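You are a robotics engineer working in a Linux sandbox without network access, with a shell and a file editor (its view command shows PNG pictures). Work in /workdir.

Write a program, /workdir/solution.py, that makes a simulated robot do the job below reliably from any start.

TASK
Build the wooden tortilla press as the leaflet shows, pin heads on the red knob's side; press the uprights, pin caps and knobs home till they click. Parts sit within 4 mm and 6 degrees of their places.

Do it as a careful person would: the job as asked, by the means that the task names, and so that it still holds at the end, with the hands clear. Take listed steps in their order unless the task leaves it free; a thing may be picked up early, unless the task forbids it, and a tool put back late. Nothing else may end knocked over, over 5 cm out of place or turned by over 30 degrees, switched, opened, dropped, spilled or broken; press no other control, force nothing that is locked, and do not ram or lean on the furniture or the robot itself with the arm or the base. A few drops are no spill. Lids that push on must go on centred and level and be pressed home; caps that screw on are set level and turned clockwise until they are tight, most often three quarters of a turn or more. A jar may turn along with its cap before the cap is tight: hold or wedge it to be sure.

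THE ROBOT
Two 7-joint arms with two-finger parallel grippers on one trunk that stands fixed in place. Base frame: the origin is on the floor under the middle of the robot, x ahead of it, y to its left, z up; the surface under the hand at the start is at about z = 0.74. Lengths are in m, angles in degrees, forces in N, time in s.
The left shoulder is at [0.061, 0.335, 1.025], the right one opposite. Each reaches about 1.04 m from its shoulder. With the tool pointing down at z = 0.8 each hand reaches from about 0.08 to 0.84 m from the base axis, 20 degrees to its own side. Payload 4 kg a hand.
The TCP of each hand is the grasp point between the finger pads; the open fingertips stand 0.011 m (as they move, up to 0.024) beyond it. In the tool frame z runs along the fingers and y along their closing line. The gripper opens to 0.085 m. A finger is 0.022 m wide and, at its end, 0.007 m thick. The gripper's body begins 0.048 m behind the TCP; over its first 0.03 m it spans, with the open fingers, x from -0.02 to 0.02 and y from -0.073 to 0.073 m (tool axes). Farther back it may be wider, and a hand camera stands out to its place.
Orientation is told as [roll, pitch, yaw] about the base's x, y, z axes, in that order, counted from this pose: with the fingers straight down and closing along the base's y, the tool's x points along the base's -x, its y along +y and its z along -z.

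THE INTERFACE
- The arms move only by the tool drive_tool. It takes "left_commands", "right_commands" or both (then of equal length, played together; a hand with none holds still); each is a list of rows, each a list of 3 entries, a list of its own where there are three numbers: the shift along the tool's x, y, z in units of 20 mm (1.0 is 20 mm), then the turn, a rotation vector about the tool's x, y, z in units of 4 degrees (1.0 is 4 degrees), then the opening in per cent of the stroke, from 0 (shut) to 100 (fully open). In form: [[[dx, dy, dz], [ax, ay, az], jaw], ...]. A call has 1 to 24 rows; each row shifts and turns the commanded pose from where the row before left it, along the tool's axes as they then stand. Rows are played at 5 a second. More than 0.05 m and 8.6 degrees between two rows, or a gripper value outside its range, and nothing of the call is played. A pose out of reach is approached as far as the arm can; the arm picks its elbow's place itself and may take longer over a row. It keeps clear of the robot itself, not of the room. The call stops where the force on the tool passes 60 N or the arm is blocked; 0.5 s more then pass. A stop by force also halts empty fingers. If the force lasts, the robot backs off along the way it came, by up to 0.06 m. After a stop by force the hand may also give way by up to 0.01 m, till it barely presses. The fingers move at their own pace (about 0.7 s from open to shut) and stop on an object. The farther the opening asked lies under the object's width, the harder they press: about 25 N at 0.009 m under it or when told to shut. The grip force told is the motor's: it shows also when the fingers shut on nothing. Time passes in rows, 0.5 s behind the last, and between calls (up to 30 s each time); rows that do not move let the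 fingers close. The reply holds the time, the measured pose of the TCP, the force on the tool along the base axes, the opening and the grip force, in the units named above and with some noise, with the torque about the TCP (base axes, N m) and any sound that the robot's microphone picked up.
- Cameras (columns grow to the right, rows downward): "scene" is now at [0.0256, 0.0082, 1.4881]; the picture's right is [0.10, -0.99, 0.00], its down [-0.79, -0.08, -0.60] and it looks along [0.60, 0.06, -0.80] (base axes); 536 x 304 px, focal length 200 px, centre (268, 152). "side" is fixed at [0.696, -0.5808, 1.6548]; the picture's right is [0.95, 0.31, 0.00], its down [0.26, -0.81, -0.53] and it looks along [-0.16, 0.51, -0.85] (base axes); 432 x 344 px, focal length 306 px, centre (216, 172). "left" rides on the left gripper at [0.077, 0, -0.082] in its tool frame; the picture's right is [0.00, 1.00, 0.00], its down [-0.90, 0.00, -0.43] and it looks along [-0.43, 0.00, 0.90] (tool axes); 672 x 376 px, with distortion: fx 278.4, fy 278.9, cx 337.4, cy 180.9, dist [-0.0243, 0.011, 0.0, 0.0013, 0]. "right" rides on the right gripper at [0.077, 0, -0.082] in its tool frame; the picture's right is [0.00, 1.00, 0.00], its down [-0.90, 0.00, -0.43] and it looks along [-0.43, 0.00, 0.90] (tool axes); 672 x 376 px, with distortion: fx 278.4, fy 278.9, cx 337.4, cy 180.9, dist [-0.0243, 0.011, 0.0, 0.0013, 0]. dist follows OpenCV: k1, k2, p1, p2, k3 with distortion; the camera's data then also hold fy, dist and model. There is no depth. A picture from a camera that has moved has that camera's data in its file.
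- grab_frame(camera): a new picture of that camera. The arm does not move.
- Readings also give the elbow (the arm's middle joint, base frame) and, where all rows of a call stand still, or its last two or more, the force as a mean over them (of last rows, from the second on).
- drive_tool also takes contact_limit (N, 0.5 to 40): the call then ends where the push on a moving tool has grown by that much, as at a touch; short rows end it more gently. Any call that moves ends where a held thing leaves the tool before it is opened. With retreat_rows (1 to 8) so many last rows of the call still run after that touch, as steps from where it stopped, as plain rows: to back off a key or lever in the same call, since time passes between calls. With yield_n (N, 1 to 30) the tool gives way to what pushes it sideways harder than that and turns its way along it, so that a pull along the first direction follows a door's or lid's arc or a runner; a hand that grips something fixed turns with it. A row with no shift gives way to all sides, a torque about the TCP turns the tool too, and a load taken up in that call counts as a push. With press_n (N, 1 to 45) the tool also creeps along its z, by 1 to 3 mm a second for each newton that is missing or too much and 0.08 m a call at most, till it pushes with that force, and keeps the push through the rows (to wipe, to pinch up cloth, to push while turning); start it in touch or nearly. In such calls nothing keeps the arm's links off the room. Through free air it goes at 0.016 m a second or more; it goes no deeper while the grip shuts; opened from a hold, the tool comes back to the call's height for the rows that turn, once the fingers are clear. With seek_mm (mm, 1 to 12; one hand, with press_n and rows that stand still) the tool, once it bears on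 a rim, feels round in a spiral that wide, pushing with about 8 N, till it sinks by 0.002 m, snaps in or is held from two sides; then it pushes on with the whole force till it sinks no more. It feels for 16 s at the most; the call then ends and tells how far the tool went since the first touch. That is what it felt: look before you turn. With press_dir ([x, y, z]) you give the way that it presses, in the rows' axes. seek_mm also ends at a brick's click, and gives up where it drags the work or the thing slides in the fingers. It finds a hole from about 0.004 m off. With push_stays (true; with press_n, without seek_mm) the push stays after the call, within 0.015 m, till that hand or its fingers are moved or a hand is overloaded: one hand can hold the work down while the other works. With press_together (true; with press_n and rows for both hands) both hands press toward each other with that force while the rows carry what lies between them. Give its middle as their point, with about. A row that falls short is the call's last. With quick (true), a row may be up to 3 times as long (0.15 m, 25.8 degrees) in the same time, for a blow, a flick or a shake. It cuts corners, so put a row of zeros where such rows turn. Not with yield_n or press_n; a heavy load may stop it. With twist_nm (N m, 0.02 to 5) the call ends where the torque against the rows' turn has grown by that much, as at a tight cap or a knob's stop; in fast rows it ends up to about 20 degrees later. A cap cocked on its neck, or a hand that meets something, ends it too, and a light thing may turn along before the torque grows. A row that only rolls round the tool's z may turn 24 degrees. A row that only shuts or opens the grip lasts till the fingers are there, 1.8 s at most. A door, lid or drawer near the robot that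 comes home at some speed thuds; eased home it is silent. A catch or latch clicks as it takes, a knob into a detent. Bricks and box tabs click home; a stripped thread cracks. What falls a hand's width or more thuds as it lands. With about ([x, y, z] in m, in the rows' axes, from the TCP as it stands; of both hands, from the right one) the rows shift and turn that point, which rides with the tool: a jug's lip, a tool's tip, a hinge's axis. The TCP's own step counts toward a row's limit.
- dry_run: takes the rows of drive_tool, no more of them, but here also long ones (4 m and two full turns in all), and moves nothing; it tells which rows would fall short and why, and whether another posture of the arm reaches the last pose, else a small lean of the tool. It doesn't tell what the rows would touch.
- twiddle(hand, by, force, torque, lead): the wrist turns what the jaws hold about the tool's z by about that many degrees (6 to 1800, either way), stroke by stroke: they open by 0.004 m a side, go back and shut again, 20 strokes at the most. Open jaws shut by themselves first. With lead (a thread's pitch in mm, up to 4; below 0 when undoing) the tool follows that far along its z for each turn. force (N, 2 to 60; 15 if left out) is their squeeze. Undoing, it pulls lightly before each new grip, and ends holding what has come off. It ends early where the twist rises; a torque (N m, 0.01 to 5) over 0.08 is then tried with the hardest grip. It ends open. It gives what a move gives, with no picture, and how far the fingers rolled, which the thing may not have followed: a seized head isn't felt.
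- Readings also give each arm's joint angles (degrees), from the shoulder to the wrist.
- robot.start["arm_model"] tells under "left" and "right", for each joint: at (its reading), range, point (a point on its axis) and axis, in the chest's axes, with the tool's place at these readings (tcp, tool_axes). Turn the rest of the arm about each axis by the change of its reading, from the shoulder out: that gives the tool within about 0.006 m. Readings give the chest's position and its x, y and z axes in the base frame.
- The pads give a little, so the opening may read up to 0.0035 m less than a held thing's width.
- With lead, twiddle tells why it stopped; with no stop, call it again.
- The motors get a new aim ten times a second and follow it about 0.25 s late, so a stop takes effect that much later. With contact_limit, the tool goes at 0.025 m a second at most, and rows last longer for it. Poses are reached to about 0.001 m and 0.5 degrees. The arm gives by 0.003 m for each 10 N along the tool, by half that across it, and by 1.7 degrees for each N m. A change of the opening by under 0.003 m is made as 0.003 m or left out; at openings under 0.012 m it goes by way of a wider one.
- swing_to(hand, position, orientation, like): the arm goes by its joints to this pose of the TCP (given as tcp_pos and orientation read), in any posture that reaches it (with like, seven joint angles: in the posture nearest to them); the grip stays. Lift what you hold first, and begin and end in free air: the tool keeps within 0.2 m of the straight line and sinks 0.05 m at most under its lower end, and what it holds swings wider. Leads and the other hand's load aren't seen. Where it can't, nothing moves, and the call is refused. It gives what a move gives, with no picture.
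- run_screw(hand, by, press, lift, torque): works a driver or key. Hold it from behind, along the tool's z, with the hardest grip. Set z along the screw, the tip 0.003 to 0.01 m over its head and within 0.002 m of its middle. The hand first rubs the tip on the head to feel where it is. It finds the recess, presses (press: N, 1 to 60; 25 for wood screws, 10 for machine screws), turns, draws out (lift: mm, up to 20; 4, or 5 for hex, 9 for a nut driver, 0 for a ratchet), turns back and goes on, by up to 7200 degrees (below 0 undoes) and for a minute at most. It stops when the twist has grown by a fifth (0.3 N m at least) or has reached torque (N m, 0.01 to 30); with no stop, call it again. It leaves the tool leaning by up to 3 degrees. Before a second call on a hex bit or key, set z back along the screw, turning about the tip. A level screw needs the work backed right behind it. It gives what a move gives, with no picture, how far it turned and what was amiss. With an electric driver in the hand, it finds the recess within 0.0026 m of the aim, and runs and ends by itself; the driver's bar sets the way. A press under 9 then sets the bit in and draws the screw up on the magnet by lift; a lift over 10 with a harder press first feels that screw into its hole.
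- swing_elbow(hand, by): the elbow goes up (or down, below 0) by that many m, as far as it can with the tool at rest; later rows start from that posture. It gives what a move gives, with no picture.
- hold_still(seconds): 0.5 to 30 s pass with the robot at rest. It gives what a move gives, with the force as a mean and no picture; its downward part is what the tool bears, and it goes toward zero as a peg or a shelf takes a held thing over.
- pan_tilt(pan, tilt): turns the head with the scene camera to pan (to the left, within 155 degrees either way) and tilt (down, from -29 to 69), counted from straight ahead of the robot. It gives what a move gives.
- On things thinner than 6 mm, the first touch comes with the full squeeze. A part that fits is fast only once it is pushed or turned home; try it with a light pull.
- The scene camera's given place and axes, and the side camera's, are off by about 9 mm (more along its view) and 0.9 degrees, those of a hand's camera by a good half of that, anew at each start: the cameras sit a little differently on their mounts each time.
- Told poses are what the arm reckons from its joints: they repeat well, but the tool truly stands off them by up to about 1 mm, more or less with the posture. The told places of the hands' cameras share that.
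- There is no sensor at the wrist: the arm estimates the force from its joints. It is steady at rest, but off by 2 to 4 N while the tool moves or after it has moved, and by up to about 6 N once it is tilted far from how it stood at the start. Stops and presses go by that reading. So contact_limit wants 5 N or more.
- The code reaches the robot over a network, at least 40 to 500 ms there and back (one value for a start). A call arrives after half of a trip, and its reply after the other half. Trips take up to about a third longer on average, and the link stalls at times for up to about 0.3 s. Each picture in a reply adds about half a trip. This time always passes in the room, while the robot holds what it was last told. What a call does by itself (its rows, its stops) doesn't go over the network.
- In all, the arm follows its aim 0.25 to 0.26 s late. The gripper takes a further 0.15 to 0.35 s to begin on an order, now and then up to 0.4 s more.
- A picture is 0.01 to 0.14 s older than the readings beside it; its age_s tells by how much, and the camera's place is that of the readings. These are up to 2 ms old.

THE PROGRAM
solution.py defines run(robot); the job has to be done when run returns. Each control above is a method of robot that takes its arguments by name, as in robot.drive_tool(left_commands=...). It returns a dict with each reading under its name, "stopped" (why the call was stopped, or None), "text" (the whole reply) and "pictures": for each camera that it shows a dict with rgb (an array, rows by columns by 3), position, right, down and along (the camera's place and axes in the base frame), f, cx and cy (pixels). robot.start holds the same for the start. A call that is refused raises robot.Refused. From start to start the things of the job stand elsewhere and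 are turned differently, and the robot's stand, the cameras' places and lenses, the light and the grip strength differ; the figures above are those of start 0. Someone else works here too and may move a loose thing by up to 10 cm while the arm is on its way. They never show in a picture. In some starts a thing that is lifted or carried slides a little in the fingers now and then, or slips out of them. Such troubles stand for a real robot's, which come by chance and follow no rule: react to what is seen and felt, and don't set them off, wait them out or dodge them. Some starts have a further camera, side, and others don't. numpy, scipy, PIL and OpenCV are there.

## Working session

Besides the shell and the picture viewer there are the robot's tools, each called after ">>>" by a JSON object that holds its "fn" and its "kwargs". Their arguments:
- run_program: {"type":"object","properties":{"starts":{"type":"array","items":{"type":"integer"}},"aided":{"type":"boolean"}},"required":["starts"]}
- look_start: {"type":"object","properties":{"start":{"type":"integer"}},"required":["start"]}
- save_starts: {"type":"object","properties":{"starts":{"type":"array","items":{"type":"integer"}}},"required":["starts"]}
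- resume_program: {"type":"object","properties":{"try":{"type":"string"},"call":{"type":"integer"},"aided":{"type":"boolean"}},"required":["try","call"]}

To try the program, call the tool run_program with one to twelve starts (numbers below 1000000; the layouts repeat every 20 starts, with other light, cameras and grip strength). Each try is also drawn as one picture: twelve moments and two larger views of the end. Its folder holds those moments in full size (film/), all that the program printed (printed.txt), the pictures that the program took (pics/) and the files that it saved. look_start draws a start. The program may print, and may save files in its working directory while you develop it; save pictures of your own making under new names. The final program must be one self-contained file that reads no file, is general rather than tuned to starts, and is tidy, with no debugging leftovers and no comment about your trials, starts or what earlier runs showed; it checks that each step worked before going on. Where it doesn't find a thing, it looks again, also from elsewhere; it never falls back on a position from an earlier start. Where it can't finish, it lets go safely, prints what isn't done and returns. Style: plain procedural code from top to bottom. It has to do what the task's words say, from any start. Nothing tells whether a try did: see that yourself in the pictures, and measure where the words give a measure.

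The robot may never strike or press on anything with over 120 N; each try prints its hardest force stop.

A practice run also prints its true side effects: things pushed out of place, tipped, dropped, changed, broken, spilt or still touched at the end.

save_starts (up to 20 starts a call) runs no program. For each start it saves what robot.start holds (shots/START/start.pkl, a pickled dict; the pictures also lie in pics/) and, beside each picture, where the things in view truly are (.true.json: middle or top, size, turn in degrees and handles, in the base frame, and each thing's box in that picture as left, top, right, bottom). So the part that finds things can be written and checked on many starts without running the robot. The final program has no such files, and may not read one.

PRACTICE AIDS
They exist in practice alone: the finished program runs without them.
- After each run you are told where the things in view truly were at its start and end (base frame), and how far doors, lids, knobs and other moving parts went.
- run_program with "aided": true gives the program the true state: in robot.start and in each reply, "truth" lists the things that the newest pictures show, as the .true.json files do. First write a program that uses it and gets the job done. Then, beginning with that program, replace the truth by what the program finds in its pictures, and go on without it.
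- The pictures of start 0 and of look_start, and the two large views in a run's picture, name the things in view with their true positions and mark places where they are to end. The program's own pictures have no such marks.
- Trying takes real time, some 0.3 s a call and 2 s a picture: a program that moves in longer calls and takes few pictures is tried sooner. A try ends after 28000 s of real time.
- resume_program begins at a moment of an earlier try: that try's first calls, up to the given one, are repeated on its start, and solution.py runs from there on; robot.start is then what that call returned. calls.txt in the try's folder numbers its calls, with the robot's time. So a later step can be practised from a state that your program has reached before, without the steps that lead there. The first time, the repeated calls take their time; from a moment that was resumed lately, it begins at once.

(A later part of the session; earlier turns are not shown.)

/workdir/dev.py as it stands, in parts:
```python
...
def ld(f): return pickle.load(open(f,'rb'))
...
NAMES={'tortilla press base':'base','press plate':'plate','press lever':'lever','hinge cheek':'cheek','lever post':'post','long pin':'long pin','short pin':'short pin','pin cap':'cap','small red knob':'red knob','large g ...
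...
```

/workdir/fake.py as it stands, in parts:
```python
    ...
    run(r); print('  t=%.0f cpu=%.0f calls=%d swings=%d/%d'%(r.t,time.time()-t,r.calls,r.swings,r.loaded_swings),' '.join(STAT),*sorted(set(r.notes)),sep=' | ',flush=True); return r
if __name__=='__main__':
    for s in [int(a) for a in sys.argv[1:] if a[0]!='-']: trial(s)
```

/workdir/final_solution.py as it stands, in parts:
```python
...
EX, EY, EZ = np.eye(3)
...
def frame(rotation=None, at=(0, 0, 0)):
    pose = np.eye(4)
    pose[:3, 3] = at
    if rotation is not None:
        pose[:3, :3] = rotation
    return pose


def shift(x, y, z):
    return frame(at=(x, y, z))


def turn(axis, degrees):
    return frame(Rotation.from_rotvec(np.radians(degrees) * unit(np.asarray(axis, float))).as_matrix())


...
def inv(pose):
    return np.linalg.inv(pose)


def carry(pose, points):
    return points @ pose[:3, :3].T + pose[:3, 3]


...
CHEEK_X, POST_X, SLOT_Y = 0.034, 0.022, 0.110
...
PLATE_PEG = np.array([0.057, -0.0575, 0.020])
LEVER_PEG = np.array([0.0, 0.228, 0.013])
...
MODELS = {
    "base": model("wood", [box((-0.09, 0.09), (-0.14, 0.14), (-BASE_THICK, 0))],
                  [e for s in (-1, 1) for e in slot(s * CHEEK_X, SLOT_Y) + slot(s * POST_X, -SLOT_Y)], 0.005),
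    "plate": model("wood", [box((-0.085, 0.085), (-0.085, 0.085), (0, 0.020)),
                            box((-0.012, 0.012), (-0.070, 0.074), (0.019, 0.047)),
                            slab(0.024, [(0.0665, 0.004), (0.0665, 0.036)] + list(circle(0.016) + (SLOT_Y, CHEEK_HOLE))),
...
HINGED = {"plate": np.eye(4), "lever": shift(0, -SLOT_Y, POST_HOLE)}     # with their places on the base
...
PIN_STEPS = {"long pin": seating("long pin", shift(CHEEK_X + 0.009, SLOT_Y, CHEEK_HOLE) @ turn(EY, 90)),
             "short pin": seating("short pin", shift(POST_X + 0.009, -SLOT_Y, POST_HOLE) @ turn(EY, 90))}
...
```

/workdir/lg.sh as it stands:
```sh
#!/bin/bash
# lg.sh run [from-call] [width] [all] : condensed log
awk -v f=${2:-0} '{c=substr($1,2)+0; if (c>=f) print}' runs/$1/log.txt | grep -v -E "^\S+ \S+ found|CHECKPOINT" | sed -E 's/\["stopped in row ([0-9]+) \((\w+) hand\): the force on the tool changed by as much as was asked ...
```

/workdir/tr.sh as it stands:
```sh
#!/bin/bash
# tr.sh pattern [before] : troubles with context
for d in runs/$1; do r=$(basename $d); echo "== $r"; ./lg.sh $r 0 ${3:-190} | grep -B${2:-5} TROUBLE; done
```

>>> {"fn": "run_program", "kwargs": {"starts": [212,213,214,215,216,217,218,219,220,221,222,223], "aided": true}}

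```text
start 212: the program ran to its end; ended at 1410 s after 890 calls; force stops 0; side effects: none; picture: runs/037_start212/film.png
truly, at the start (base frame, m): tortilla press base middle [0.579, 0.099, 0.756], turned -92.0 degrees; long pin middle [0.52, -0.238, 0.802], turned -90.0 degrees; short pin middle [0.52, -0.295, 0.79], turned -90.0 degrees; press plate middle [0.523, 0.414, 0.769], turned -84.0 degrees; press lever middle [0.535, 0.274, 0.765], turned -84.0 degrees; hinge cheek middle [0.595, -0.125, 0.778], turned -90.0 degrees; hinge cheek middle [0.67, -0.257, 0.749], turned -43.0 degrees; lever post middle [0.588, -0.055, 0.749], turned -19.0 degrees; lever post middle [0.595, -0.295, 0.798], turned -90.0 degrees; pin cap middle [0.52, -0.182, 0.776], turned -90.0 degrees; pin cap middle [0.52, -0.125, 0.776], turned -90.0 degrees; small red knob middle [0.455, -0.155, 0.782], turned -90.0 degrees; large green knob middle [0.455, -0.26, 0.786], turned -90.0 degrees; socket block middle [0.525, -0.21, 0.754], turned -90.0 degrees; parts board middle [0.526, 0.379, 0.743], turned -84.0 degrees; leaflet middle [0.89, 0.125, 0.873], turned -80.0 degrees
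truly, at the end (base frame, m): tortilla press base middle [0.53, 0.098, 0.756], turned -92.0 degrees; long pin middle [0.64, 0.093, 0.791], turned 178.0 degrees; short pin middle [0.42, 0.101, 0.831], turned -2.0 degrees; press plate middle [0.55, 0.098, 0.795], turned -93.0 degrees; press lever middle [0.539, 0.098, 0.838], turned -92.0 degrees; hinge cheek middle [0.641, 0.128, 0.782], turned -92.0 degrees; hinge cheek middle [0.639, 0.06, 0.782], turned -92.0 degrees; lever post middle [0.419, 0.08, 0.802], turned -92.0 degrees; lever post middle [0.421, 0.124, 0.802], turned 88.0 degrees; pin cap middle [0.422, 0.142, 0.831], turned -2.0 degrees; pin cap middle [0.642, 0.147, 0.791], turned 178.0 degrees; small red knob middle [0.47, 0.044, 0.807], turned 29.0 degrees; large green knob middle [0.648, 0.094, 0.863], turned -62.0 degrees; parts board middle [0.526, 0.379, 0.743], turned -84.0 degrees
Trouble: the red knob has slipped out of the fingers
Trouble: the post 1 has slipped out of the fingers
The press is built.

start 213: the program ran to its end; ended at 1277 s after 856 calls; force stops 0; side effects: none; picture: runs/037_start213/film.png
truly, at the start (base frame, m): tortilla press base middle [0.48, -0.012, 0.756], turned -88.0 degrees; long pin middle [0.47, -0.338, 0.802], turned -90.0 degrees; short pin middle [0.47, -0.395, 0.79], turned -90.0 degrees; press plate middle [0.48, 0.308, 0.769], turned -81.0 degrees; press lever middle [0.455, 0.144, 0.765], turned -76.0 degrees; hinge cheek middle [0.608, -0.351, 0.749], turned 131.0 degrees; hinge cheek middle [0.628, -0.236, 0.749], turned 117.0 degrees; lever post middle [0.574, -0.166, 0.749], turned 150.0 degrees; lever post middle [0.641, -0.405, 0.749], turned -3.0 degrees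; pin cap middle [0.47, -0.282, 0.776], turned -90.0 degrees; pin cap middle [0.47, -0.225, 0.776], turned -90.0 degrees; small red knob middle [0.405, -0.255, 0.782], turned -90.0 degrees; large green knob middle [0.405, -0.36, 0.786], turned -90.0 degrees; socket block middle [0.475, -0.31, 0.754], turned -90.0 degrees; parts board middle [0.472, 0.272, 0.743], turned -77.0 degrees; leaflet middle [0.797, 0.079, 0.873], turned -88.0 degrees
truly, at the end (base frame, m): tortilla press base middle [0.481, -0.009, 0.756], turned -89.0 degrees; long pin middle [0.591, -0.009, 0.791], turned -179.0 degrees; short pin middle [0.372, -0.013, 0.832], turned 1.0 degrees; press plate middle [0.502, -0.009, 0.795], turned -89.0 degrees; press lever middle [0.491, -0.01, 0.838], turned -89.0 degrees; hinge cheek middle [0.59, 0.027, 0.782], turned -88.0 degrees; hinge cheek middle [0.592, -0.041, 0.782], turned -89.0 degrees; lever post middle [0.371, 0.01, 0.802], turned 91.0 degrees; lever post middle [0.372, -0.034, 0.802], turned 92.0 degrees; pin cap middle [0.371, 0.028, 0.832], turned 1.0 degrees; pin cap middle [0.59, 0.044, 0.791], turned -179.0 degrees; small red knob middle [0.425, -0.069, 0.807], turned -105.0 degrees; large green knob middle [0.6, -0.008, 0.863], turned -74.0 degrees; mill spindle middle [0.595, 0.548, 0.838], turned -90.0 degrees; socket block middle [0.475, -0.31, 0.754], turned -90.0 degrees; spindle block middle [0.595, 0.57, 0.758], turned -90.0 degrees
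Trouble: the right arm can't get to the place of the post 2
The press is built.

start 214: the program ran to its end; ended at 1542 s after 971 calls; force stops 0; side effects: none; picture: runs/037_start214/film.png
truly, at the start (base frame, m): tortilla press base middle [0.457, -0.085, 0.756], turned -106.0 degrees; long pin middle [0.47, -0.388, 0.802], turned -90.0 degrees; short pin middle [0.47, -0.445, 0.79], turned -90.0 degrees; press plate middle [0.488, 0.231, 0.769], turned -92.0 degrees; press lever middle [0.482, 0.091, 0.765], turned -92.0 degrees; hinge cheek middle [0.61, -0.361, 0.749], turned -55.0 degrees; hinge cheek middle [0.607, -0.422, 0.749], turned -129.0 degrees; lever post middle [0.618, -0.278, 0.749], turned -53.0 degrees; lever post middle [0.545, -0.445, 0.798], turned -90.0 degrees; pin cap middle [0.47, -0.332, 0.776], turned -90.0 degrees; pin cap middle [0.47, -0.275, 0.776], turned -90.0 degrees; small red knob middle [0.405, -0.305, 0.782], turned -90.0 degrees; large green knob middle [0.405, -0.41, 0.786], turned -90.0 degrees; socket block middle [0.475, -0.36, 0.754], turned -90.0 degrees; leaflet middle [0.792, 0.021, 0.873], turned -99.0 degrees; parts board middle [0.487, 0.196, 0.743], turned -92.0 degrees
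truly, at the end (base frame, m): tortilla press base middle [0.458, -0.084, 0.756], turned -106.0 degrees; long pin middle [0.563, -0.116, 0.791], turned 164.0 degrees; short pin middle [0.352, -0.057, 0.832], turned 165.0 degrees; press plate middle [0.478, -0.09, 0.795], turned -105.0 degrees; press lever middle [0.467, -0.087, 0.838], turned -106.0 degrees; hinge cheek middle [0.554, -0.147, 0.782], turned -106.0 degrees; hinge cheek middle [0.573, -0.081, 0.782], turned -106.0 degrees; lever post middle [0.346, -0.076, 0.802], turned -106.0 degrees; lever post middle [0.358, -0.034, 0.802], turned 74.0 degrees; pin cap middle [0.363, -0.017, 0.832], turned -16.0 degrees; pin cap middle [0.578, -0.065, 0.791], turned -17.0 degrees; small red knob middle [0.387, -0.126, 0.807], turned -89.0 degrees; large green knob middle [0.572, -0.117, 0.863], turned -105.0 degrees; mill spindle middle [0.595, 0.498, 0.838], turned -90.0 degrees; socket block middle [0.475, -0.36, 0.754], turned -90.0 degrees; spindle block middle [0.595, 0.52, 0.758], turned -90.0 degrees
Trouble: the cheek 1 didn't slide as it should
Trouble: the long pin has slipped out of the fingers
Trouble: the long pin has slipped out of the fingers
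The press is built.

start 215: the program ran to its end; ended at 1018 s after 727 calls; force stops 0; side effects: none; picture: runs/037_start215/film.png
truly, at the start (base frame, m): tortilla press base middle [0.559, -0.009, 0.756], turned -93.0 degrees; long pin middle [0.57, -0.338, 0.802], turned -90.0 degrees; short pin middle [0.57, -0.395, 0.79], turned -90.0 degrees; press plate middle [0.506, 0.296, 0.769], turned -84.0 degrees; press lever middle [0.574, 0.165, 0.765], turned -90.0 degrees; hinge cheek middle [0.719, -0.242, 0.749], turned -152.0 degrees; hinge cheek middle [0.645, -0.282, 0.778], turned -90.0 degrees; lever post middle [0.654, -0.152, 0.749], turned -10.0 degrees; lever post middle [0.718, -0.408, 0.749], turned -100.0 degrees; pin cap middle [0.57, -0.282, 0.776], turned -90.0 degrees; pin cap middle [0.57, -0.225, 0.776], turned -90.0 degrees; small red knob middle [0.505, -0.255, 0.782], turned -90.0 degrees; large green knob middle [0.505, -0.36, 0.786], turned -90.0 degrees; socket block middle [0.575, -0.31, 0.754], turned -90.0 degrees; parts board middle [0.575, 0.27, 0.743], turned -90.0 degrees; leaflet middle [0.894, 0.021, 0.873], turned -97.0 degrees
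truly, at the end (base frame, m): tortilla press base middle [0.561, -0.007, 0.756], turned -93.0 degrees; long pin middle [0.671, -0.014, 0.792], turned 177.0 degrees; short pin middle [0.451, -0.004, 0.832], turned -3.0 degrees; press plate middle [0.582, -0.007, 0.795], turned -93.0 degrees; press lever middle [0.57, -0.008, 0.838], turned -93.0 degrees; hinge cheek middle [0.669, -0.047, 0.782], turned -93.0 degrees; hinge cheek middle [0.672, 0.021, 0.782], turned -93.0 degrees; lever post middle [0.45, -0.024, 0.802], turned -93.0 degrees; lever post middle [0.452, 0.02, 0.802], turned 87.0 degrees; pin cap middle [0.453, 0.037, 0.831], turned -3.0 degrees; pin cap middle [0.674, 0.039, 0.792], turned 177.0 degrees; small red knob middle [0.501, -0.061, 0.807], turned -93.0 degrees; large green knob middle [0.679, -0.013, 0.863], turned -93.0 degrees
The press is built.

start 216: the program ran to its end; ended at 1254 s after 771 calls; force stops 0; side effects: none; picture: runs/037_start216/film.png
truly, at the start (base frame, m): tortilla press base middle [0.624, 0.0, 0.756], turned -100.0 degrees; long pin middle [0.562, -0.348, 0.802], turned -94.0 degrees; short pin middle [0.558, -0.404, 0.79], turned -94.0 degrees; press plate middle [0.583, 0.324, 0.769], turned -2.0 degrees; press lever middle [0.59, 0.179, 0.765], turned -83.0 degrees; hinge cheek middle [0.729, -0.179, 0.749], turned -121.0 degrees; hinge cheek middle [0.705, -0.391, 0.749], turned -148.0 degrees; lever post middle [0.669, -0.163, 0.749], turned -170.0 degrees; lever post middle [0.633, -0.41, 0.798], turned -94.0 degrees; pin cap middle [0.566, -0.292, 0.776], turned -94.0 degrees; pin cap middle [0.571, -0.235, 0.776], turned -94.0 degrees; small red knob middle [0.504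, -0.26, 0.782], turned -94.0 degrees; large green knob middle [0.496, -0.365, 0.786], turned -94.0 degrees; socket block middle [0.569, -0.32, 0.754], turned -94.0 degrees; parts board middle [0.579, 0.284, 0.743], turned -83.0 degrees
truly, at the end (base frame, m): tortilla press base middle [0.547, 0.001, 0.756], turned -100.0 degrees; long pin middle [0.655, -0.02, 0.791], turned 170.0 degrees; short pin middle [0.439, 0.018, 0.831], turned 170.0 degrees; press plate middle [0.568, -0.002, 0.795], turned -100.0 degrees; press lever middle [0.556, -0.001, 0.838], turned -100.0 degrees; hinge cheek middle [0.65, -0.052, 0.782], turned -100.0 degrees; hinge cheek middle [0.662, 0.015, 0.782], turned -100.0 degrees; lever post middle [0.435, -0.001, 0.802], turned -100.0 degrees; lever post middle [0.443, 0.042, 0.802], turned -100.0 degrees; pin cap middle [0.446, 0.059, 0.831], turned -10.0 degrees; pin cap middle [0.664, 0.033, 0.791], turned -10.0 degrees; small red knob middle [0.481, -0.046, 0.807], turned -90.0 degrees; large green knob middle [0.664, -0.02, 0.863], turned -90.0 degrees
The press is built.

start 217: the program ran to its end; ended at 1112 s after 731 calls; force stops 0; side effects: none; picture: runs/037_start217/film.png
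truly, at the start (base frame, m): tortilla press base middle [0.678, 0.16, 0.756], turned 89.0 degrees; long pin middle [0.622, -0.192, 0.802], turned -93.0 degrees; short pin middle [0.619, -0.249, 0.79], turned -93.0 degrees; press plate middle [0.565, 0.462, 0.769], turned -99.0 degrees; press lever middle [0.619, 0.314, 0.765], turned -91.0 degrees; hinge cheek middle [0.711, 0.0, 0.749], turned -70.0 degrees; hinge cheek middle [0.757, 0.011, 0.749], turned -161.0 degrees; lever post middle [0.761, -0.091, 0.749], turned 90.0 degrees; lever post middle [0.694, -0.253, 0.798], turned -93.0 degrees; pin cap middle [0.625, -0.137, 0.776], turned -93.0 degrees; pin cap middle [0.628, -0.08, 0.776], turned -93.0 degrees; small red knob middle [0.561, -0.106, 0.782], turned -93.0 degrees; large green knob middle [0.556, -0.211, 0.786], turned -93.0 degrees; socket block middle [0.628, -0.165, 0.754], turned -93.0 degrees; parts board middle [0.621, 0.419, 0.743], turned -91.0 degrees
truly, at the end (base frame, m): tortilla press base middle [0.604, 0.16, 0.756], turned 89.0 degrees; long pin middle [0.494, 0.164, 0.792], turned -1.0 degrees; short pin middle [0.714, 0.159, 0.831], turned -1.0 degrees; press plate middle [0.583, 0.16, 0.795], turned 88.0 degrees; press lever middle [0.595, 0.159, 0.838], turned 89.0 degrees; hinge cheek middle [0.493, 0.127, 0.782], turned -91.0 degrees; hinge cheek middle [0.494, 0.195, 0.782], turned -91.0 degrees; lever post middle [0.713, 0.136, 0.802], turned -91.0 degrees; lever post middle [0.714, 0.18, 0.802], turned -91.0 degrees; pin cap middle [0.713, 0.118, 0.831], turned 179.0 degrees; pin cap middle [0.492, 0.11, 0.792], turned 16.0 degrees; small red knob middle [0.663, 0.216, 0.807], turned -64.0 degrees; large green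 knob middle [0.486, 0.161, 0.863], turned -79.0 degrees
The press is built.

start 218: the program ran to its end; ended at 1251 s after 839 calls; force stops 0; side effects: none; picture: runs/037_start218/film.png
truly, at the start (base frame, m): tortilla press base middle [0.507, 0.051, 0.756], turned -80.0 degrees; long pin middle [0.471, -0.283, 0.802], turned -94.0 degrees; short pin middle [0.467, -0.34, 0.79], turned -94.0 degrees; press plate middle [0.431, 0.37, 0.769], turned -21.0 degrees; press lever middle [0.474, 0.215, 0.765], turned -90.0 degrees; hinge cheek middle [0.603, -0.266, 0.749], turned -79.0 degrees; hinge cheek middle [0.57, -0.123, 0.749], turned 153.0 degrees; lever post middle [0.61, -0.19, 0.749], turned 72.0 degrees; lever post middle [0.542, -0.346, 0.798], turned -94.0 degrees; pin cap middle [0.475, -0.227, 0.776], turned -94.0 degrees; pin cap middle [0.479, -0.171, 0.776], turned -94.0 degrees; small red knob middle [0.412, -0.196, 0.782], turned -94.0 degrees; large green knob middle [0.405, -0.301, 0.786], turned -94.0 degrees; socket block middle [0.478, -0.256, 0.754], turned -94.0 degrees; parts board middle [0.475, 0.32, 0.743], turned -90.0 degrees
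truly, at the end (base frame, m): tortilla press base middle [0.507, 0.053, 0.756], turned -80.0 degrees; long pin middle [0.616, 0.071, 0.792], turned -170.0 degrees; short pin middle [0.4, 0.032, 0.831], turned 10.0 degrees; press plate middle [0.528, 0.057, 0.795], turned -80.0 degrees; press lever middle [0.517, 0.055, 0.838], turned -80.0 degrees; hinge cheek middle [0.609, 0.106, 0.782], turned 101.0 degrees; hinge cheek middle [0.622, 0.039, 0.782], turned 100.0 degrees; lever post middle [0.395, 0.055, 0.802], turned 100.0 degrees; lever post middle [0.403, 0.011, 0.802], turned -80.0 degrees; pin cap middle [0.392, 0.072, 0.831], turned 11.0 degrees; pin cap middle [0.607, 0.123, 0.792], turned -170.0 degrees; small red knob middle [0.462, -0.014, 0.807], turned -46.0 degrees; large green knob middle [0.624, 0.075, 0.863], turned -113.0 degrees; mill spindle middle [0.595, 0.598, 0.838], turned -90.0 degrees; parts board middle [0.475, 0.32, 0.743], turned -90.0 degrees
Trouble: the red knob isn't where it was
The press is built.

start 219: the program ran to its end; ended at 1094 s after 803 calls; force stops 0; side effects: none; picture: runs/037_start219/film.png
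truly, at the start (base frame, m): tortilla press base middle [0.589, -0.02, 0.756], turned 105.0 degrees; long pin middle [0.57, -0.338, 0.802], turned -90.0 degrees; short pin middle [0.57, -0.395, 0.79], turned -90.0 degrees; press plate middle [0.574, 0.303, 0.769], turned 95.0 degrees; press lever middle [0.574, 0.173, 0.765], turned -84.0 degrees; hinge cheek middle [0.735, -0.32, 0.749], turned 158.0 degrees; hinge cheek middle [0.699, -0.198, 0.749], turned -73.0 degrees; lever post middle [0.72, -0.255, 0.749], turned 52.0 degrees; lever post middle [0.711, -0.408, 0.749], turned 101.0 degrees; pin cap middle [0.57, -0.282, 0.776], turned -90.0 degrees; pin cap middle [0.57, -0.225, 0.776], turned -90.0 degrees; small red knob middle [0.505, -0.255, 0.782], turned -90.0 degrees; large green knob middle [0.505, -0.36, 0.786], turned -90.0 degrees; socket block middle [0.575, -0.31, 0.754], turned -90.0 degrees; parts board middle [0.583, 0.295, 0.743], turned -81.0 degrees
truly, at the end (base frame, m): tortilla press base middle [0.542, -0.02, 0.756], turned 105.0 degrees; long pin middle [0.435, -0.046, 0.791], turned -165.0 degrees; short pin middle [0.648, 0.01, 0.831], turned 15.0 degrees; press plate middle [0.523, -0.024, 0.795], turned 105.0 degrees; press lever middle [0.533, -0.022, 0.838], turned 105.0 degrees; hinge cheek middle [0.444, -0.081, 0.782], turned 105.0 degrees; hinge cheek middle [0.427, -0.015, 0.782], turned 105.0 degrees; lever post middle [0.643, 0.029, 0.802], turned 104.0 degrees; lever post middle [0.654, -0.013, 0.802], turned -75.0 degrees; pin cap middle [0.449, -0.097, 0.791], turned 15.0 degrees; pin cap middle [0.659, -0.03, 0.831], turned -165.0 degrees; small red knob middle [0.583, 0.052, 0.807], turned -90.0 degrees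; large green knob middle [0.428, -0.05, 0.863], turned -59.0 degrees
Trouble: the post 1 has slipped out of the fingers
The press is built.

start 220: the program ran to its end; ended at 1217 s after 863 calls; force stops 0; side effects: none; picture: runs/037_start220/film.png
truly, at the start (base frame, m): tortilla press base middle [0.629, -0.008, 0.756], turned -83.0 degrees; long pin middle [0.556, -0.373, 0.802], turned -78.0 degrees; short pin middle [0.568, -0.429, 0.79], turned -78.0 degrees; press plate middle [0.537, 0.31, 0.769], turned -119.0 degrees; press lever middle [0.529, 0.141, 0.765], turned -92.0 degrees; hinge cheek middle [0.722, -0.245, 0.749], turned -75.0 degrees; hinge cheek middle [0.673, -0.152, 0.749], turned 28.0 degrees; lever post middle [0.701, -0.397, 0.749], turned 95.0 degrees; lever post middle [0.641, -0.413, 0.798], turned -78.0 degrees; pin cap middle [0.544, -0.319, 0.776], turned -78.0 degrees; pin cap middle [0.532, -0.263, 0.776], turned -78.0 degrees; small red knob middle [0.475, -0.306, 0.782], turned -78.0 degrees; large green knob middle [0.497, -0.409, 0.786], turned -78.0 degrees; socket block middle [0.555, -0.345, 0.754], turned -78.0 degrees; parts board middle [0.582, 0.278, 0.743], turned -87.0 degrees
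truly, at the end (base frame, m): tortilla press base middle [0.551, -0.007, 0.756], turned -83.0 degrees; long pin middle [0.661, 0.003, 0.792], turned 144.0 degrees; short pin middle [0.443, -0.021, 0.831], turned 7.0 degrees; press plate middle [0.572, -0.003, 0.795], turned -84.0 degrees; press lever middle [0.561, -0.006, 0.838], turned -83.0 degrees; hinge cheek middle [0.665, -0.028, 0.782], turned -83.0 degrees; hinge cheek middle [0.657, 0.039, 0.782], turned 97.0 degrees; lever post middle [0.44, 0.002, 0.802], turned 97.0 degrees; lever post middle [0.445, -0.042, 0.802], turned -84.0 degrees; pin cap middle [0.438, 0.02, 0.831], turned 7.0 degrees; pin cap middle [0.655, 0.056, 0.792], turned 7.0 degrees; small red knob middle [0.501, -0.069, 0.807], turned -56.0 degrees; large green knob middle [0.669, 0.007, 0.863], turned -87.0 degrees
Trouble: the red knob isn't where it was
Trouble: the post 1 can't go to its place in this grip
Trouble: the post 1 has slipped out of the fingers
The press is built.

start 221: the program ran to its end; ended at 1473 s after 1057 calls; force stops 0; side effects: none; picture: runs/037_start221/film.png
truly, at the start (base frame, m): tortilla press base middle [0.675, 0.103, 0.756], turned 97.0 degrees; long pin middle [0.62, -0.238, 0.802], turned -90.0 degrees; short pin middle [0.62, -0.295, 0.79], turned -90.0 degrees; press plate middle [0.652, 0.424, 0.769], turned 7.0 degrees; press lever middle [0.607, 0.282, 0.765], turned -88.0 degrees; hinge cheek middle [0.718, -0.056, 0.749], turned -165.0 degrees; hinge cheek middle [0.791, -0.18, 0.749], turned 109.0 degrees; lever post middle [0.794, -0.088, 0.749], turned -90.0 degrees; lever post middle [0.753, -0.3, 0.749], turned 94.0 degrees; pin cap middle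 [0.62, -0.182, 0.776], turned -90.0 degrees; pin cap middle [0.62, -0.125, 0.776], turned -90.0 degrees; small red knob middle [0.555, -0.155, 0.782], turned -90.0 degrees; large green knob middle [0.555, -0.26, 0.786], turned -90.0 degrees; socket block middle [0.625, -0.21, 0.754], turned -90.0 degrees; parts board middle [0.604, 0.387, 0.743], turned -88.0 degrees
truly, at the end (base frame, m): tortilla press base middle [0.598, 0.104, 0.756], turned 96.0 degrees; long pin middle [0.488, 0.094, 0.791], turned 7.0 degrees; short pin middle [0.707, 0.119, 0.832], turned 6.0 degrees; press plate middle [0.577, 0.103, 0.795], turned 97.0 degrees; press lever middle [0.59, 0.104, 0.838], turned 96.0 degrees; hinge cheek middle [0.493, 0.058, 0.782], turned -83.0 degrees; hinge cheek middle [0.485, 0.126, 0.782], turned 96.0 degrees; lever post middle [0.705, 0.138, 0.802], turned 96.0 degrees; lever post middle [0.71, 0.095, 0.802], turned -83.0 degrees; pin cap middle [0.494, 0.041, 0.791], turned 7.0 degrees; pin cap middle [0.712, 0.078, 0.831], turned 6.0 degrees; small red knob middle [0.648, 0.169, 0.807], turned -84.0 degrees; large green knob middle [0.481, 0.093, 0.863], turned -67.0 degrees
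Trouble: the cheek 1 has slipped out of the fingers
Trouble: the cap 1 has slipped out of the fingers
Trouble: the post 1 has slipped out of the fingers
The press is built.

start 222: the program ran to its end; ended at 1397 s after 1017 calls; force stops 0; side effects: none; picture: runs/037_start222/film.png
truly, at the start (base frame, m): tortilla press base middle [0.661, -0.069, 0.756], turned -94.0 degrees; long pin middle [0.62, -0.388, 0.802], turned -90.0 degrees; short pin middle [0.62, -0.445, 0.79], turned -90.0 degrees; press plate middle [0.601, 0.267, 0.769], turned -85.0 degrees; press lever middle [0.636, 0.094, 0.764], turned -90.0 degrees; hinge cheek middle [0.773, -0.288, 0.749], turned 143.0 degrees; hinge cheek middle [0.708, -0.219, 0.749], turned 130.0 degrees; lever post middle [0.752, -0.349, 0.749], turned -89.0 degrees; lever post middle [0.778, -0.46, 0.749], turned 40.0 degrees; pin cap middle [0.62, -0.332, 0.776], turned -90.0 degrees; pin cap middle [0.62, -0.275, 0.776], turned -90.0 degrees; small red knob middle [0.555, -0.305, 0.782], turned -90.0 degrees; large green knob middle [0.555, -0.41, 0.786], turned -90.0 degrees; socket block middle [0.625, -0.36, 0.754], turned -90.0 degrees; parts board middle [0.604, 0.232, 0.743], turned -85.0 degrees
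truly, at the end (base frame, m): tortilla press base middle [0.601, -0.068, 0.756], turned -94.0 degrees; long pin middle [0.711, -0.078, 0.792], turned 176.0 degrees; short pin middle [0.491, -0.061, 0.832], turned -4.0 degrees; press plate middle [0.622, -0.069, 0.795], turned -94.0 degrees; press lever middle [0.611, -0.069, 0.838], turned -94.0 degrees; hinge cheek middle [0.708, -0.11, 0.782], turned -94.0 degrees; hinge cheek middle [0.713, -0.042, 0.782], turned -94.0 degrees; lever post middle [0.49, -0.082, 0.802], turned -93.0 degrees; lever post middle [0.493, -0.038, 0.802], turned 85.0 degrees; pin cap middle [0.494, -0.02, 0.831], turned -4.0 degrees; pin cap middle [0.715, -0.024, 0.792], turned 176.0 degrees; small red knob middle [0.54, -0.122, 0.807], turned -79.0 degrees; large green knob middle [0.72, -0.076, 0.863], turned -95.0 degrees
Trouble: the fingers missed the base
Trouble: the cheek 2 didn't slide as it should
Trouble: the cap 2 can't go to its place in this grip
The press is built.

start 223: the program ran to its end; ended at 1122 s after 712 calls; force stops 0; side effects: none; picture: runs/037_start223/film.png
truly, at the start (base frame, m): tortilla press base middle [0.5, -0.058, 0.756], turned 81.0 degrees; long pin middle [0.461, -0.332, 0.802], turned -91.0 degrees; short pin middle [0.46, -0.389, 0.79], turned -91.0 degrees; press plate middle [0.459, 0.315, 0.769], turned -84.0 degrees; press lever middle [0.473, 0.176, 0.765], turned -84.0 degrees; hinge cheek middle [0.602, -0.279, 0.768], turned 60.0 degrees; hinge cheek middle [0.6, -0.235, 0.749], turned 103.0 degrees; lever post middle [0.601, -0.334, 0.749], turned -72.0 degrees; lever post middle [0.535, -0.39, 0.798], turned -91.0 degrees; pin cap middle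 [0.461, -0.276, 0.776], turned -91.0 degrees; pin cap middle [0.462, -0.219, 0.776], turned -91.0 degrees; small red knob middle [0.397, -0.249, 0.782], turned -91.0 degrees; large green knob middle [0.396, -0.354, 0.786], turned -91.0 degrees; socket block middle [0.466, -0.304, 0.754], turned -91.0 degrees; parts board middle [0.462, 0.28, 0.743], turned -84.0 degrees; leaflet middle [0.822, -0.054, 0.873], turned -89.0 degrees
truly, at the end (base frame, m): tortilla press base middle [0.501, -0.059, 0.756], turned 81.0 degrees; long pin middle [0.392, -0.04, 0.791], turned -9.0 degrees; short pin middle [0.61, -0.074, 0.831], turned -9.0 degrees; press plate middle [0.481, -0.056, 0.795], turned 81.0 degrees; press lever middle [0.492, -0.058, 0.838], turned 81.0 degrees; hinge cheek middle [0.398, -0.007, 0.782], turned -99.0 degrees; hinge cheek middle [0.387, -0.075, 0.782], turned 81.0 degrees; lever post middle [0.606, -0.098, 0.802], turned -99.0 degrees; lever post middle [0.613, -0.055, 0.802], turned -99.0 degrees; pin cap middle [0.384, -0.093, 0.791], turned -9.0 degrees; pin cap middle [0.603, -0.115, 0.831], turned -9.0 degrees; small red knob middle [0.567, -0.011, 0.807], turned -70.0 degrees; large green knob middle [0.385, -0.041, 0.863], turned -131.0 degrees; mill spindle middle [0.595, 0.548, 0.838], turned -90.0 degrees; socket block middle [0.466, -0.304, 0.754], turned -91.0 degrees; spindle block middle [0.595, 0.57, 0.758], turned -90.0 degrees
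The press is built.
```

```bash
cd /workdir && ls runs/037_start212 | grep -v "^v[0-9]\|^ck" ; ls runs/037_start212/film | head -30; grep -l "centre" t6*.py t5*.py | head; grep -h "off centre\|shoved" runs/037*/log.txt | cut -c1-150
```

```text
calls.txt
film
film.png
log.txt
pics
printed.txt
solution.py
00_0s.png
01_33s.png
02_96s.png
03_151s.png
04_240s.png
05_333s.png
06_508s.png
07_700s.png
08_863s.png
09_1012s.png
10_1246s.png
11_1410s.png
t61.py
t65.py
t68.py
t51.py
t52.py
t53.py
[80 150s/35] shoved [-0.0528  0.      0.    ] [-0.0521 -0.0008  0.    ] [ 2.5 -1.  -1.1]
[515 823s/81] off centre red knob [ 0.6657 -2.6311 -0.    ]
[529 843s/82] shoved [ 0.0007 -0.0026 -0.    ] [ 0.0006 -0.0018  0.    ] [ 0.9  1.4 -0.2]
[887 1402s/126] off centre green knob [-0.0132  0.3425 -0.    ]
[415 613s/61] off centre red knob [ 0.4737 -0.8648  0.    ]
[854 1270s/128] off centre green knob [-0.0209  1.0796 -0.    ]
[638 1000s/90] off centre red knob [-1.0932  1.3369 -0.    ]
[968 1535s/129] off centre green knob [-0.0402 -0.0241 -0.    ]
[388 552s/61] off centre red knob [-0.5704 -1.332   0.    ]
[724 1010s/99] off centre green knob [ 0.0545 -0.0128  0.    ]
[83 161s/34] shoved [-0.0774  0.      0.    ] [-0.0776  0.      0.    ] [ 2.2  0.7 -0.6]
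[470 764s/64] off centre red knob [-0.3792 -0.3664 -0.    ]
[768 1246s/98] off centre green knob [ 0.0783  0.6987 -0.    ]
[83 157s/35] shoved [-0.0744  0.      0.    ] [-0.0745  0.0001 -0.    ] [ 3.7 -0.7  0.3]
[403 631s/63] off centre red knob [ 0.198  -0.4181  0.    ]
[728 1104s/92] off centre green knob [-0.3877  0.7348  0.    ]
[473 735s/80] off centre red knob [ 1.0306 -2.8288  0.    ]
[486 755s/81] shoved [ 0.001  -0.0028  0.    ] [ 0.0004 -0.0019  0.    ] [-1.   2.1 -0.7]
[836 1243s/116] off centre green knob [ 0.5581 -0.3419 -0.    ]
[84 140s/33] shoved [-0.048  0.     0.   ] [-0.0475  0.0001 -0.    ] [2.9 0.8 2.5]
[395 534s/53] off centre red knob [ 0.4752 -0.6937  0.    ]
[783 1068s/102] off centre green knob [-0.6545  2.2672 -0.    ]
[796 1084s/103] shoved [-0.0007  0.0023 -0.    ] [-0.0008  0.0014  0.    ] [ 0.2  0.2 -1.1]
[82 143s/33] shoved [-0.0786  0.      0.    ] [-0.0786  0.0006 -0.    ] [1.6 0.7 1.2]
[448 651s/64] off centre red knob [-0.8661 -1.5619  0.    ]
[860 1210s/102] off centre green knob [-0.0025 -0.4223 -0.    ]
[81 146s/35] shoved [-0.0794  0.      0.    ] [-0.0791  0.0014 -0.    ] [3.4 0.8 1. ]
[633 898s/91] off centre red knob [-0.5109  0.1581  0.    ]
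[1054 1466s/131] off centre green knob [-0.2337 -1.4473 -0.    ]
[124 210s/40] shoved [-0.0609  0.      0.    ] [-0.0603  0.0003  0.    ] [ 0.  -0.5  0.7]
[663 922s/91] off centre red knob [-0.7317 -0.9009  0.    ]
[1014 1390s/122] off centre green knob [-0.069  -0.3751 -0.    ]
[409 664s/83] off centre red knob [0.3469 0.3836 0.    ]
[710 1115s/109] off centre green knob [ 0.1355  0.7076 -0.    ]
```

```bash
cd /workdir && ./tr.sh '037*' 5 190 | cut -c1-200
```

```text
== 037_start212
[361 567s/55] sits cap 2 [-0.5 0.8 0.9] [-0. 0.] cap 2 err [0.8 -0.1 -0.1] tilt 90/90
[361 567s/55] STEP 5 red knob
[361 567s/56] take red knob right cost 0.225 lean 0 0 open 0.042 False
[379 596s/57] bring red knob 0.1178 0.036 1
[381 599s/57] {} ['stopped in row 8 (right hand): the held thing left the tool; the commanded pose is now the measured one']
[381 599s/57] TROUBLE the red knob has slipped out of the fingers 
--
[572 912s/93] take post 1 left cost 4.2821 lean 90 0 open 0.041 True
[592 948s/94] {'contact_limit': 5} [touch 7]
[596 952s/95] take post 1 left cost 0.8955 lean 45 45 open 0.05 False
[610 976s/97] bring post 1 0.2993 0.044 44
[612 979s/97] {} ['heard: thud', 'stopped in row 6 (left hand): the held thing left the tool; the commanded pose is now the measured one']
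[612 979s/97] TROUBLE the post 1 has slipped out of the fingers 
== 037_start213
[492 738s/86] drag post 2 [0.0125 0.0217 0. ]
[494 746s/86] poke post 2 right 0 0.1155
[500 754s/87] {'contact_limit': 5} [touch 3]
[506 761s/87] take post 2 right cost 1.3348 lean 52 38 open 0.05 False
[522 788s/93] bring post 2 0.6072 0.044 52
[522 788s/94] TROUBLE the right arm can't get to the place of the post 2 
== 037_start214
[123 215s/38] STEP 1 cheek
[123 215s/39] drag cheek 1 [0.0217 -0.0125 0. ]
[125 220s/39] poke cheek 1 right 0 0.1884
[128 222s/39] confirm cheek 1 0.5676 [1. 1.3]
[137 236s/39] confirm cheek 1 0.0 [0.1 0.1]
[137 236s/39] TROUBLE the cheek 1 didn't slide as it should 
--
[290 473s/54] sits plate [0.1 0.5 0.1] [0. 0. 0.] plate err [0.4 0.1 0.3] tilt 0/0
[290 473s/54] STEP 3 long pin
[290 473s/54] take long pin right cost 1.4645 lean 45 45 open 0.036 False
[308 501s/55] bring long pin 1.0636 0.03 52
[310 504s/55] {} ['stopped in row 6 (right hand): the held thing left the tool; the commanded pose is now the measured one']
[310 504s/55] TROUBLE the long pin has slipped out of the fingers 
--
[376 599s/64] hunted long pin 0.7385 long pin err [0.1 0.8 0.1] tilt 85/94
[376 599s/64] STEP 2 plate
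[376 599s/64] STEP 3 long pin
[376 599s/64] take long pin right cost 3.5147 lean 90 4 open 0.024 True
[390 623s/65] {} ['stopped in row 3 (right hand): the held thing left the tool; the commanded pose is now the measured one']
[392 624s/65] TROUBLE the long pin has slipped out of the fingers 
== 037_start215
== 037_start216
== 037_start217
== 037_start218
[345 543s/63] squeeze 14 (([-3.5, 12.2, 2.7]), ([1.3, -6.9, 0. ]), ([0.6064, 0.143 , 0.8066])) (([1.3, -11.1, 3.6]), ([-1.3, 6.9, -0. ]), ([0.631 , -0.0087, 0.8003])) 0.0022
[354 554s/63] sits cap 1 [-0.9 1.1 -1. ] [0.1 0.7] cap 1 err [0.7 -3. 1.5] tilt 90/90
[354 554s/63] STEP 5 red knob
[354 554s/64] take red knob right cost 0.2112 lean 30 30 open 0.042 False
[361 567s/65] confirm red knob 0.0 [0.1 0. ]
[361 567s/65] TROUBLE the red knob isn't where it was 
== 037_start219
[452 624s/64] pressed home [2. -0.5 -9.8] [-1.6 0.4] [-6.9 -3.9 29.5]
[457 630s/65] sits post 2 [-0.6 0.2 1.2] [-0. 0.] post 2 err [1. -0.5 0.7] tilt 0/0
[457 630s/65] STEP 7 post
[457 630s/66] take post 1 right cost 3.1237 lean 90 0 open 0.05 True
[470 653s/66] {} ['stopped in row 3 (right hand): the held thing left the tool; the commanded pose is now the measured one']
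[472 654s/66] TROUBLE the post 1 has slipped out of the fingers 
== 037_start220
[311 455s/49] squeeze 14 (([-7.5, 16.9, 0.6]), ([0.8, -6.9, 0. ]), ([0.6573, 0.0783, 0.8075])) (([-1.1, -14.5, 3.9]), ([-0.8, 6.9, -0. ]), ([0.6707, -0.0767, 0.8017])) 0.0025
[320 466s/49] sits cap 2 [-0.8 0.3 -0.6] [0. 0.] cap 2 err [0.1 -0.8 1. ] tilt 89/90
[320 466s/49] STEP 5 red knob
[320 466s/50] take red knob right cost 0.212 lean 30 30 open 0.042 False
[327 478s/51] confirm red knob 0.0 [0.1 0. ]
[327 478s/51] TROUBLE the red knob isn't where it was 
--
[498 722s/71] poke post 1 right 0 0.111
[504 730s/71] {'contact_limit': 5} [touch 3]
[510 737s/74] take post 1 right cost 1.7672 lean 90 0 open 0.05 True
[535 769s/75] take post 1 right cost 0.5315 lean 45 45 open 0.05 False
[551 788s/76] bring post 1 inf 0.036 45
[551 788s/76] TROUBLE the post 1 can't go to its place in this grip 
[572 822s/78] {} ['heard: thud', 'stopped in row 14 (right hand): the held thing left the tool; the commanded pose is now the measured one']
[572 822s/78] TROUBLE the post 1 has slipped out of the fingers 
== 037_start221
[70 112s/35] STEP 0 cheek
[70 112s/35] take base left cost 0.1888 lean 0 0 open 0.059 False
[81 146s/35] shoved [-0.0794 0. 0. ] [-0.0791 0.0014 -0. ] [3.4 0.8 1. ]
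[86 151s/38] take cheek 1 right cost 3.9441 lean 90 0 open 0.041 True
[103 180s/38] {} ['stopped in row 3 (right hand): the held thing left the tool; the commanded pose is now the measured one']
[105 181s/38] TROUBLE the cheek 1 has slipped out of the fingers 
--
[413 592s/66] take cap 1 right cost 2.9494 lean 45 45 open 0.036 False
[420 605s/67] confirm cap 1 0.5276 [0.2 0. ]
[428 615s/67] grip cap 1 0.5158 [-0. 0.1 -0.2] [0. -0.2 0. ]
[428 615s/67] bring cap 1 1.1574 0.03 47
[430 619s/67] {} ['stopped in row 14 (right hand): the held thing left the tool; the commanded pose is now the measured one']
[430 619s/67] TROUBLE the cap 1 has slipped out of the fingers 
--
[690 980s/96] poke post 1 right 20 0.2158
[696 987s/97] {'contact_limit': 5} [touch 4]
[702 994s/97] take post 1 left cost 2.1702 lean 45 45 open 0.05 False
[721 1026s/100] bring post 1 0.2691 0.044 44
[723 1028s/100] {} ['stopped in row 4 (left hand): the held thing left the tool; the commanded pose is now the measured one']
[723 1028s/100] TROUBLE the post 1 has slipped out of the fingers 
== 037_start222
[0 0s/1] start
[71 122s/36] STEP 0 cheek
[71 122s/36] take base left cost 0.2446 lean 0 0 open 0.035 False
[80 153s/36] TROUBLE the fingers missed the base 
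--
[206 312s/46] STEP 1 cheek
[206 312s/46] drag cheek 2 [0.0225 0.039 0. ]
[208 315s/46] poke cheek 2 right 20 0.2218
[214 322s/47] {'contact_limit': 5} [touch 3]
[220 330s/47] confirm cheek 2 0.5945 [2.7 0.1]
[220 330s/47] TROUBLE the cheek 2 didn't slide as it should 
--
[408 578s/61] pushed [0. 0. -0.8] [0. 0.] [-0.8 -1.8 -0.5]
[413 583s/61] sits long pin [0.7 0.2 -0.1] [0.1 -0. ] long pin err [0. 0.1 1. ] tilt 90/90
[413 583s/61] STEP 4 cap
[413 583s/63] take cap 2 left cost 3.7255 lean 38 38 open 0.036 False
[432 613s/63] bring cap 2 inf 0.022 108
[432 613s/63] TROUBLE the cap 2 can't go to its place in this grip 
== 037_start223
```

```bash
cd /workdir && cat > chk.py <<'E'
"deviation of every part from its place, from the truth in the last picture of aided runs"
from dev import *
def nominal():
    N={}
    mid=lambda k:MODELS[k]['middle']
    N['cheek']=[carry(shift(s*CHEEK_X,SLOT_Y,0),mid('cheek')) for s in(1,-1)]
    N['post']=[carry(shift(s*POST_X,-SLOT_Y,0),mid('post')) for s in(1,-1)]
    N['plate']=[mid('plate')]; N['lever']=[carry(HINGED['lever'],mid('lever'))]
    for p,x in(('long pin',CHEEK_X),('short pin',POST_X)):
        S=PIN_STEPS[p]['seat']; N[p]=[carry(S,mid(p))]
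        N.setdefault('cap',[]).append(carry(S@shift(0,0,-2*x-0.018)@turn(EY,180),mid('cap')))
    N['red knob']=[PLATE_PEG+mid('red knob')]; N['green knob']=[carry(HINGED['lever'],LEVER_PEG)+mid('green knob')]
    return N
N=nominal()
def report(tag,things):
    b=[t for t in things if t['name']=='tortilla press base'][0]
    B=frame(at=np.array(b['centre'])+(0,0,0.016))@turn(EZ,b['yaw']); out=[]
    for t in things:
        k=NAMES.get(t['name'])
        if k in N:
            p=carry(inv(B),np.array(t['centre'])); d=min((p-n for n in N[k]),key=np.linalg.norm)
            out.append((round(float(np.linalg.norm(d))*1000,1),k,(d*1000).round(1)))
    out.sort(key=lambda o:-o[0]); print(tag,len(out),'parts; worst',out[:3])
if __name__=='__main__':
  for d in sys.argv[1:]:
    fs=sorted(glob.glob(d+'/v*.pkl'))
    for f in fs[::-1]:
        T=ld(f)['r']['truth']
        if any(t['name']=='tortilla press base' for t in T): report(d[5:],T); break
E
python3 chk.py runs/037_start*
```

```text
037_start212 12 parts; worst [(2.1, 'cap', array([-1.9,  0.2, -1. ])), (1.7, 'cap', array([-1.2,  0.5, -1. ])), (1.6, 'red knob', array([-0.9, -0.6,  1.1]))]
037_start213 12 parts; worst [(2.3, 'red knob', array([2. , 0.5, 1.1])), (1.9, 'short pin', array([ 1.6,  0.9, -0. ])), (1.9, 'lever', array([ 1.2,  1.5, -0. ]))]
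037_start214 12 parts; worst [(3.2, 'red knob', array([2.9, 0.8, 1.1])), (2.8, 'short pin', array([ 2.8,  0.7, -0. ])), (1.7, 'long pin', array([ 1.3, -0.2, -1. ]))]
037_start215 12 parts; worst [(2.3, 'short pin', array([ 2.3, -0. , -0. ])), (1.3, 'plate', array([-1.1,  0.5, -0.5])), (1.2, 'cap', array([ 0.7, -0.2, -1. ]))]
037_start216 12 parts; worst [(1.9, 'short pin', array([ 1.5,  0.7, -1. ])), (1.7, 'long pin', array([ 1.4,  0. , -1. ])), (1.5, 'red knob', array([0.7, 0.7, 1.1]))]
037_start217 12 parts; worst [(1.6, 'long pin', array([1.6, 0.1, 0. ])), (1.5, 'cap', array([-1.1,  0.3, -1. ])), (1.5, 'cap', array([-0.9,  1.1,  0. ]))]
037_start218 12 parts; worst [(2.2, 'red knob', array([1.2, 1.5, 1.1])), (2.1, 'short pin', array([ 1.6,  1. , -1. ])), (1.7, 'lever', array([-0.2,  1.7, -0. ]))]
037_start219 12 parts; worst [(2.3, 'long pin', array([ 2.1,  0.1, -1. ])), (2.3, 'red knob', array([ 1.9, -0.7,  1.1])), (1.6, 'plate', array([ 1.1, -1.1, -0.5]))]
037_start220 12 parts; worst [(3.0, 'long pin', array([3. , 0.4, 0. ])), (2.2, 'cap', array([-1.6,  1.1, -1. ])), (1.9, 'red knob', array([-1.6,  0.3,  1.1]))]
037_start221 12 parts; worst [(3.0, 'short pin', array([ 3.,  0., -0.])), (2.8, 'red knob', array([2.4, 1. , 1.1])), (1.7, 'cap', array([ 1.2, -0.7, -1. ]))]
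037_start222 12 parts; worst [(1.9, 'long pin', array([1.8, 0.4, 0. ])), (1.7, 'cap', array([-1.4, -0.1, -1. ])), (1.6, 'lever', array([ 0.3,  1.5, -0. ]))]
037_start223 12 parts; worst [(2.0, 'short pin', array([ 1.7, -0. , -1. ])), (1.7, 'long pin', array([ 1.2,  0.6, -1. ])), (1.4, 'cap', array([-0.9,  0.2, -1. ]))]
```

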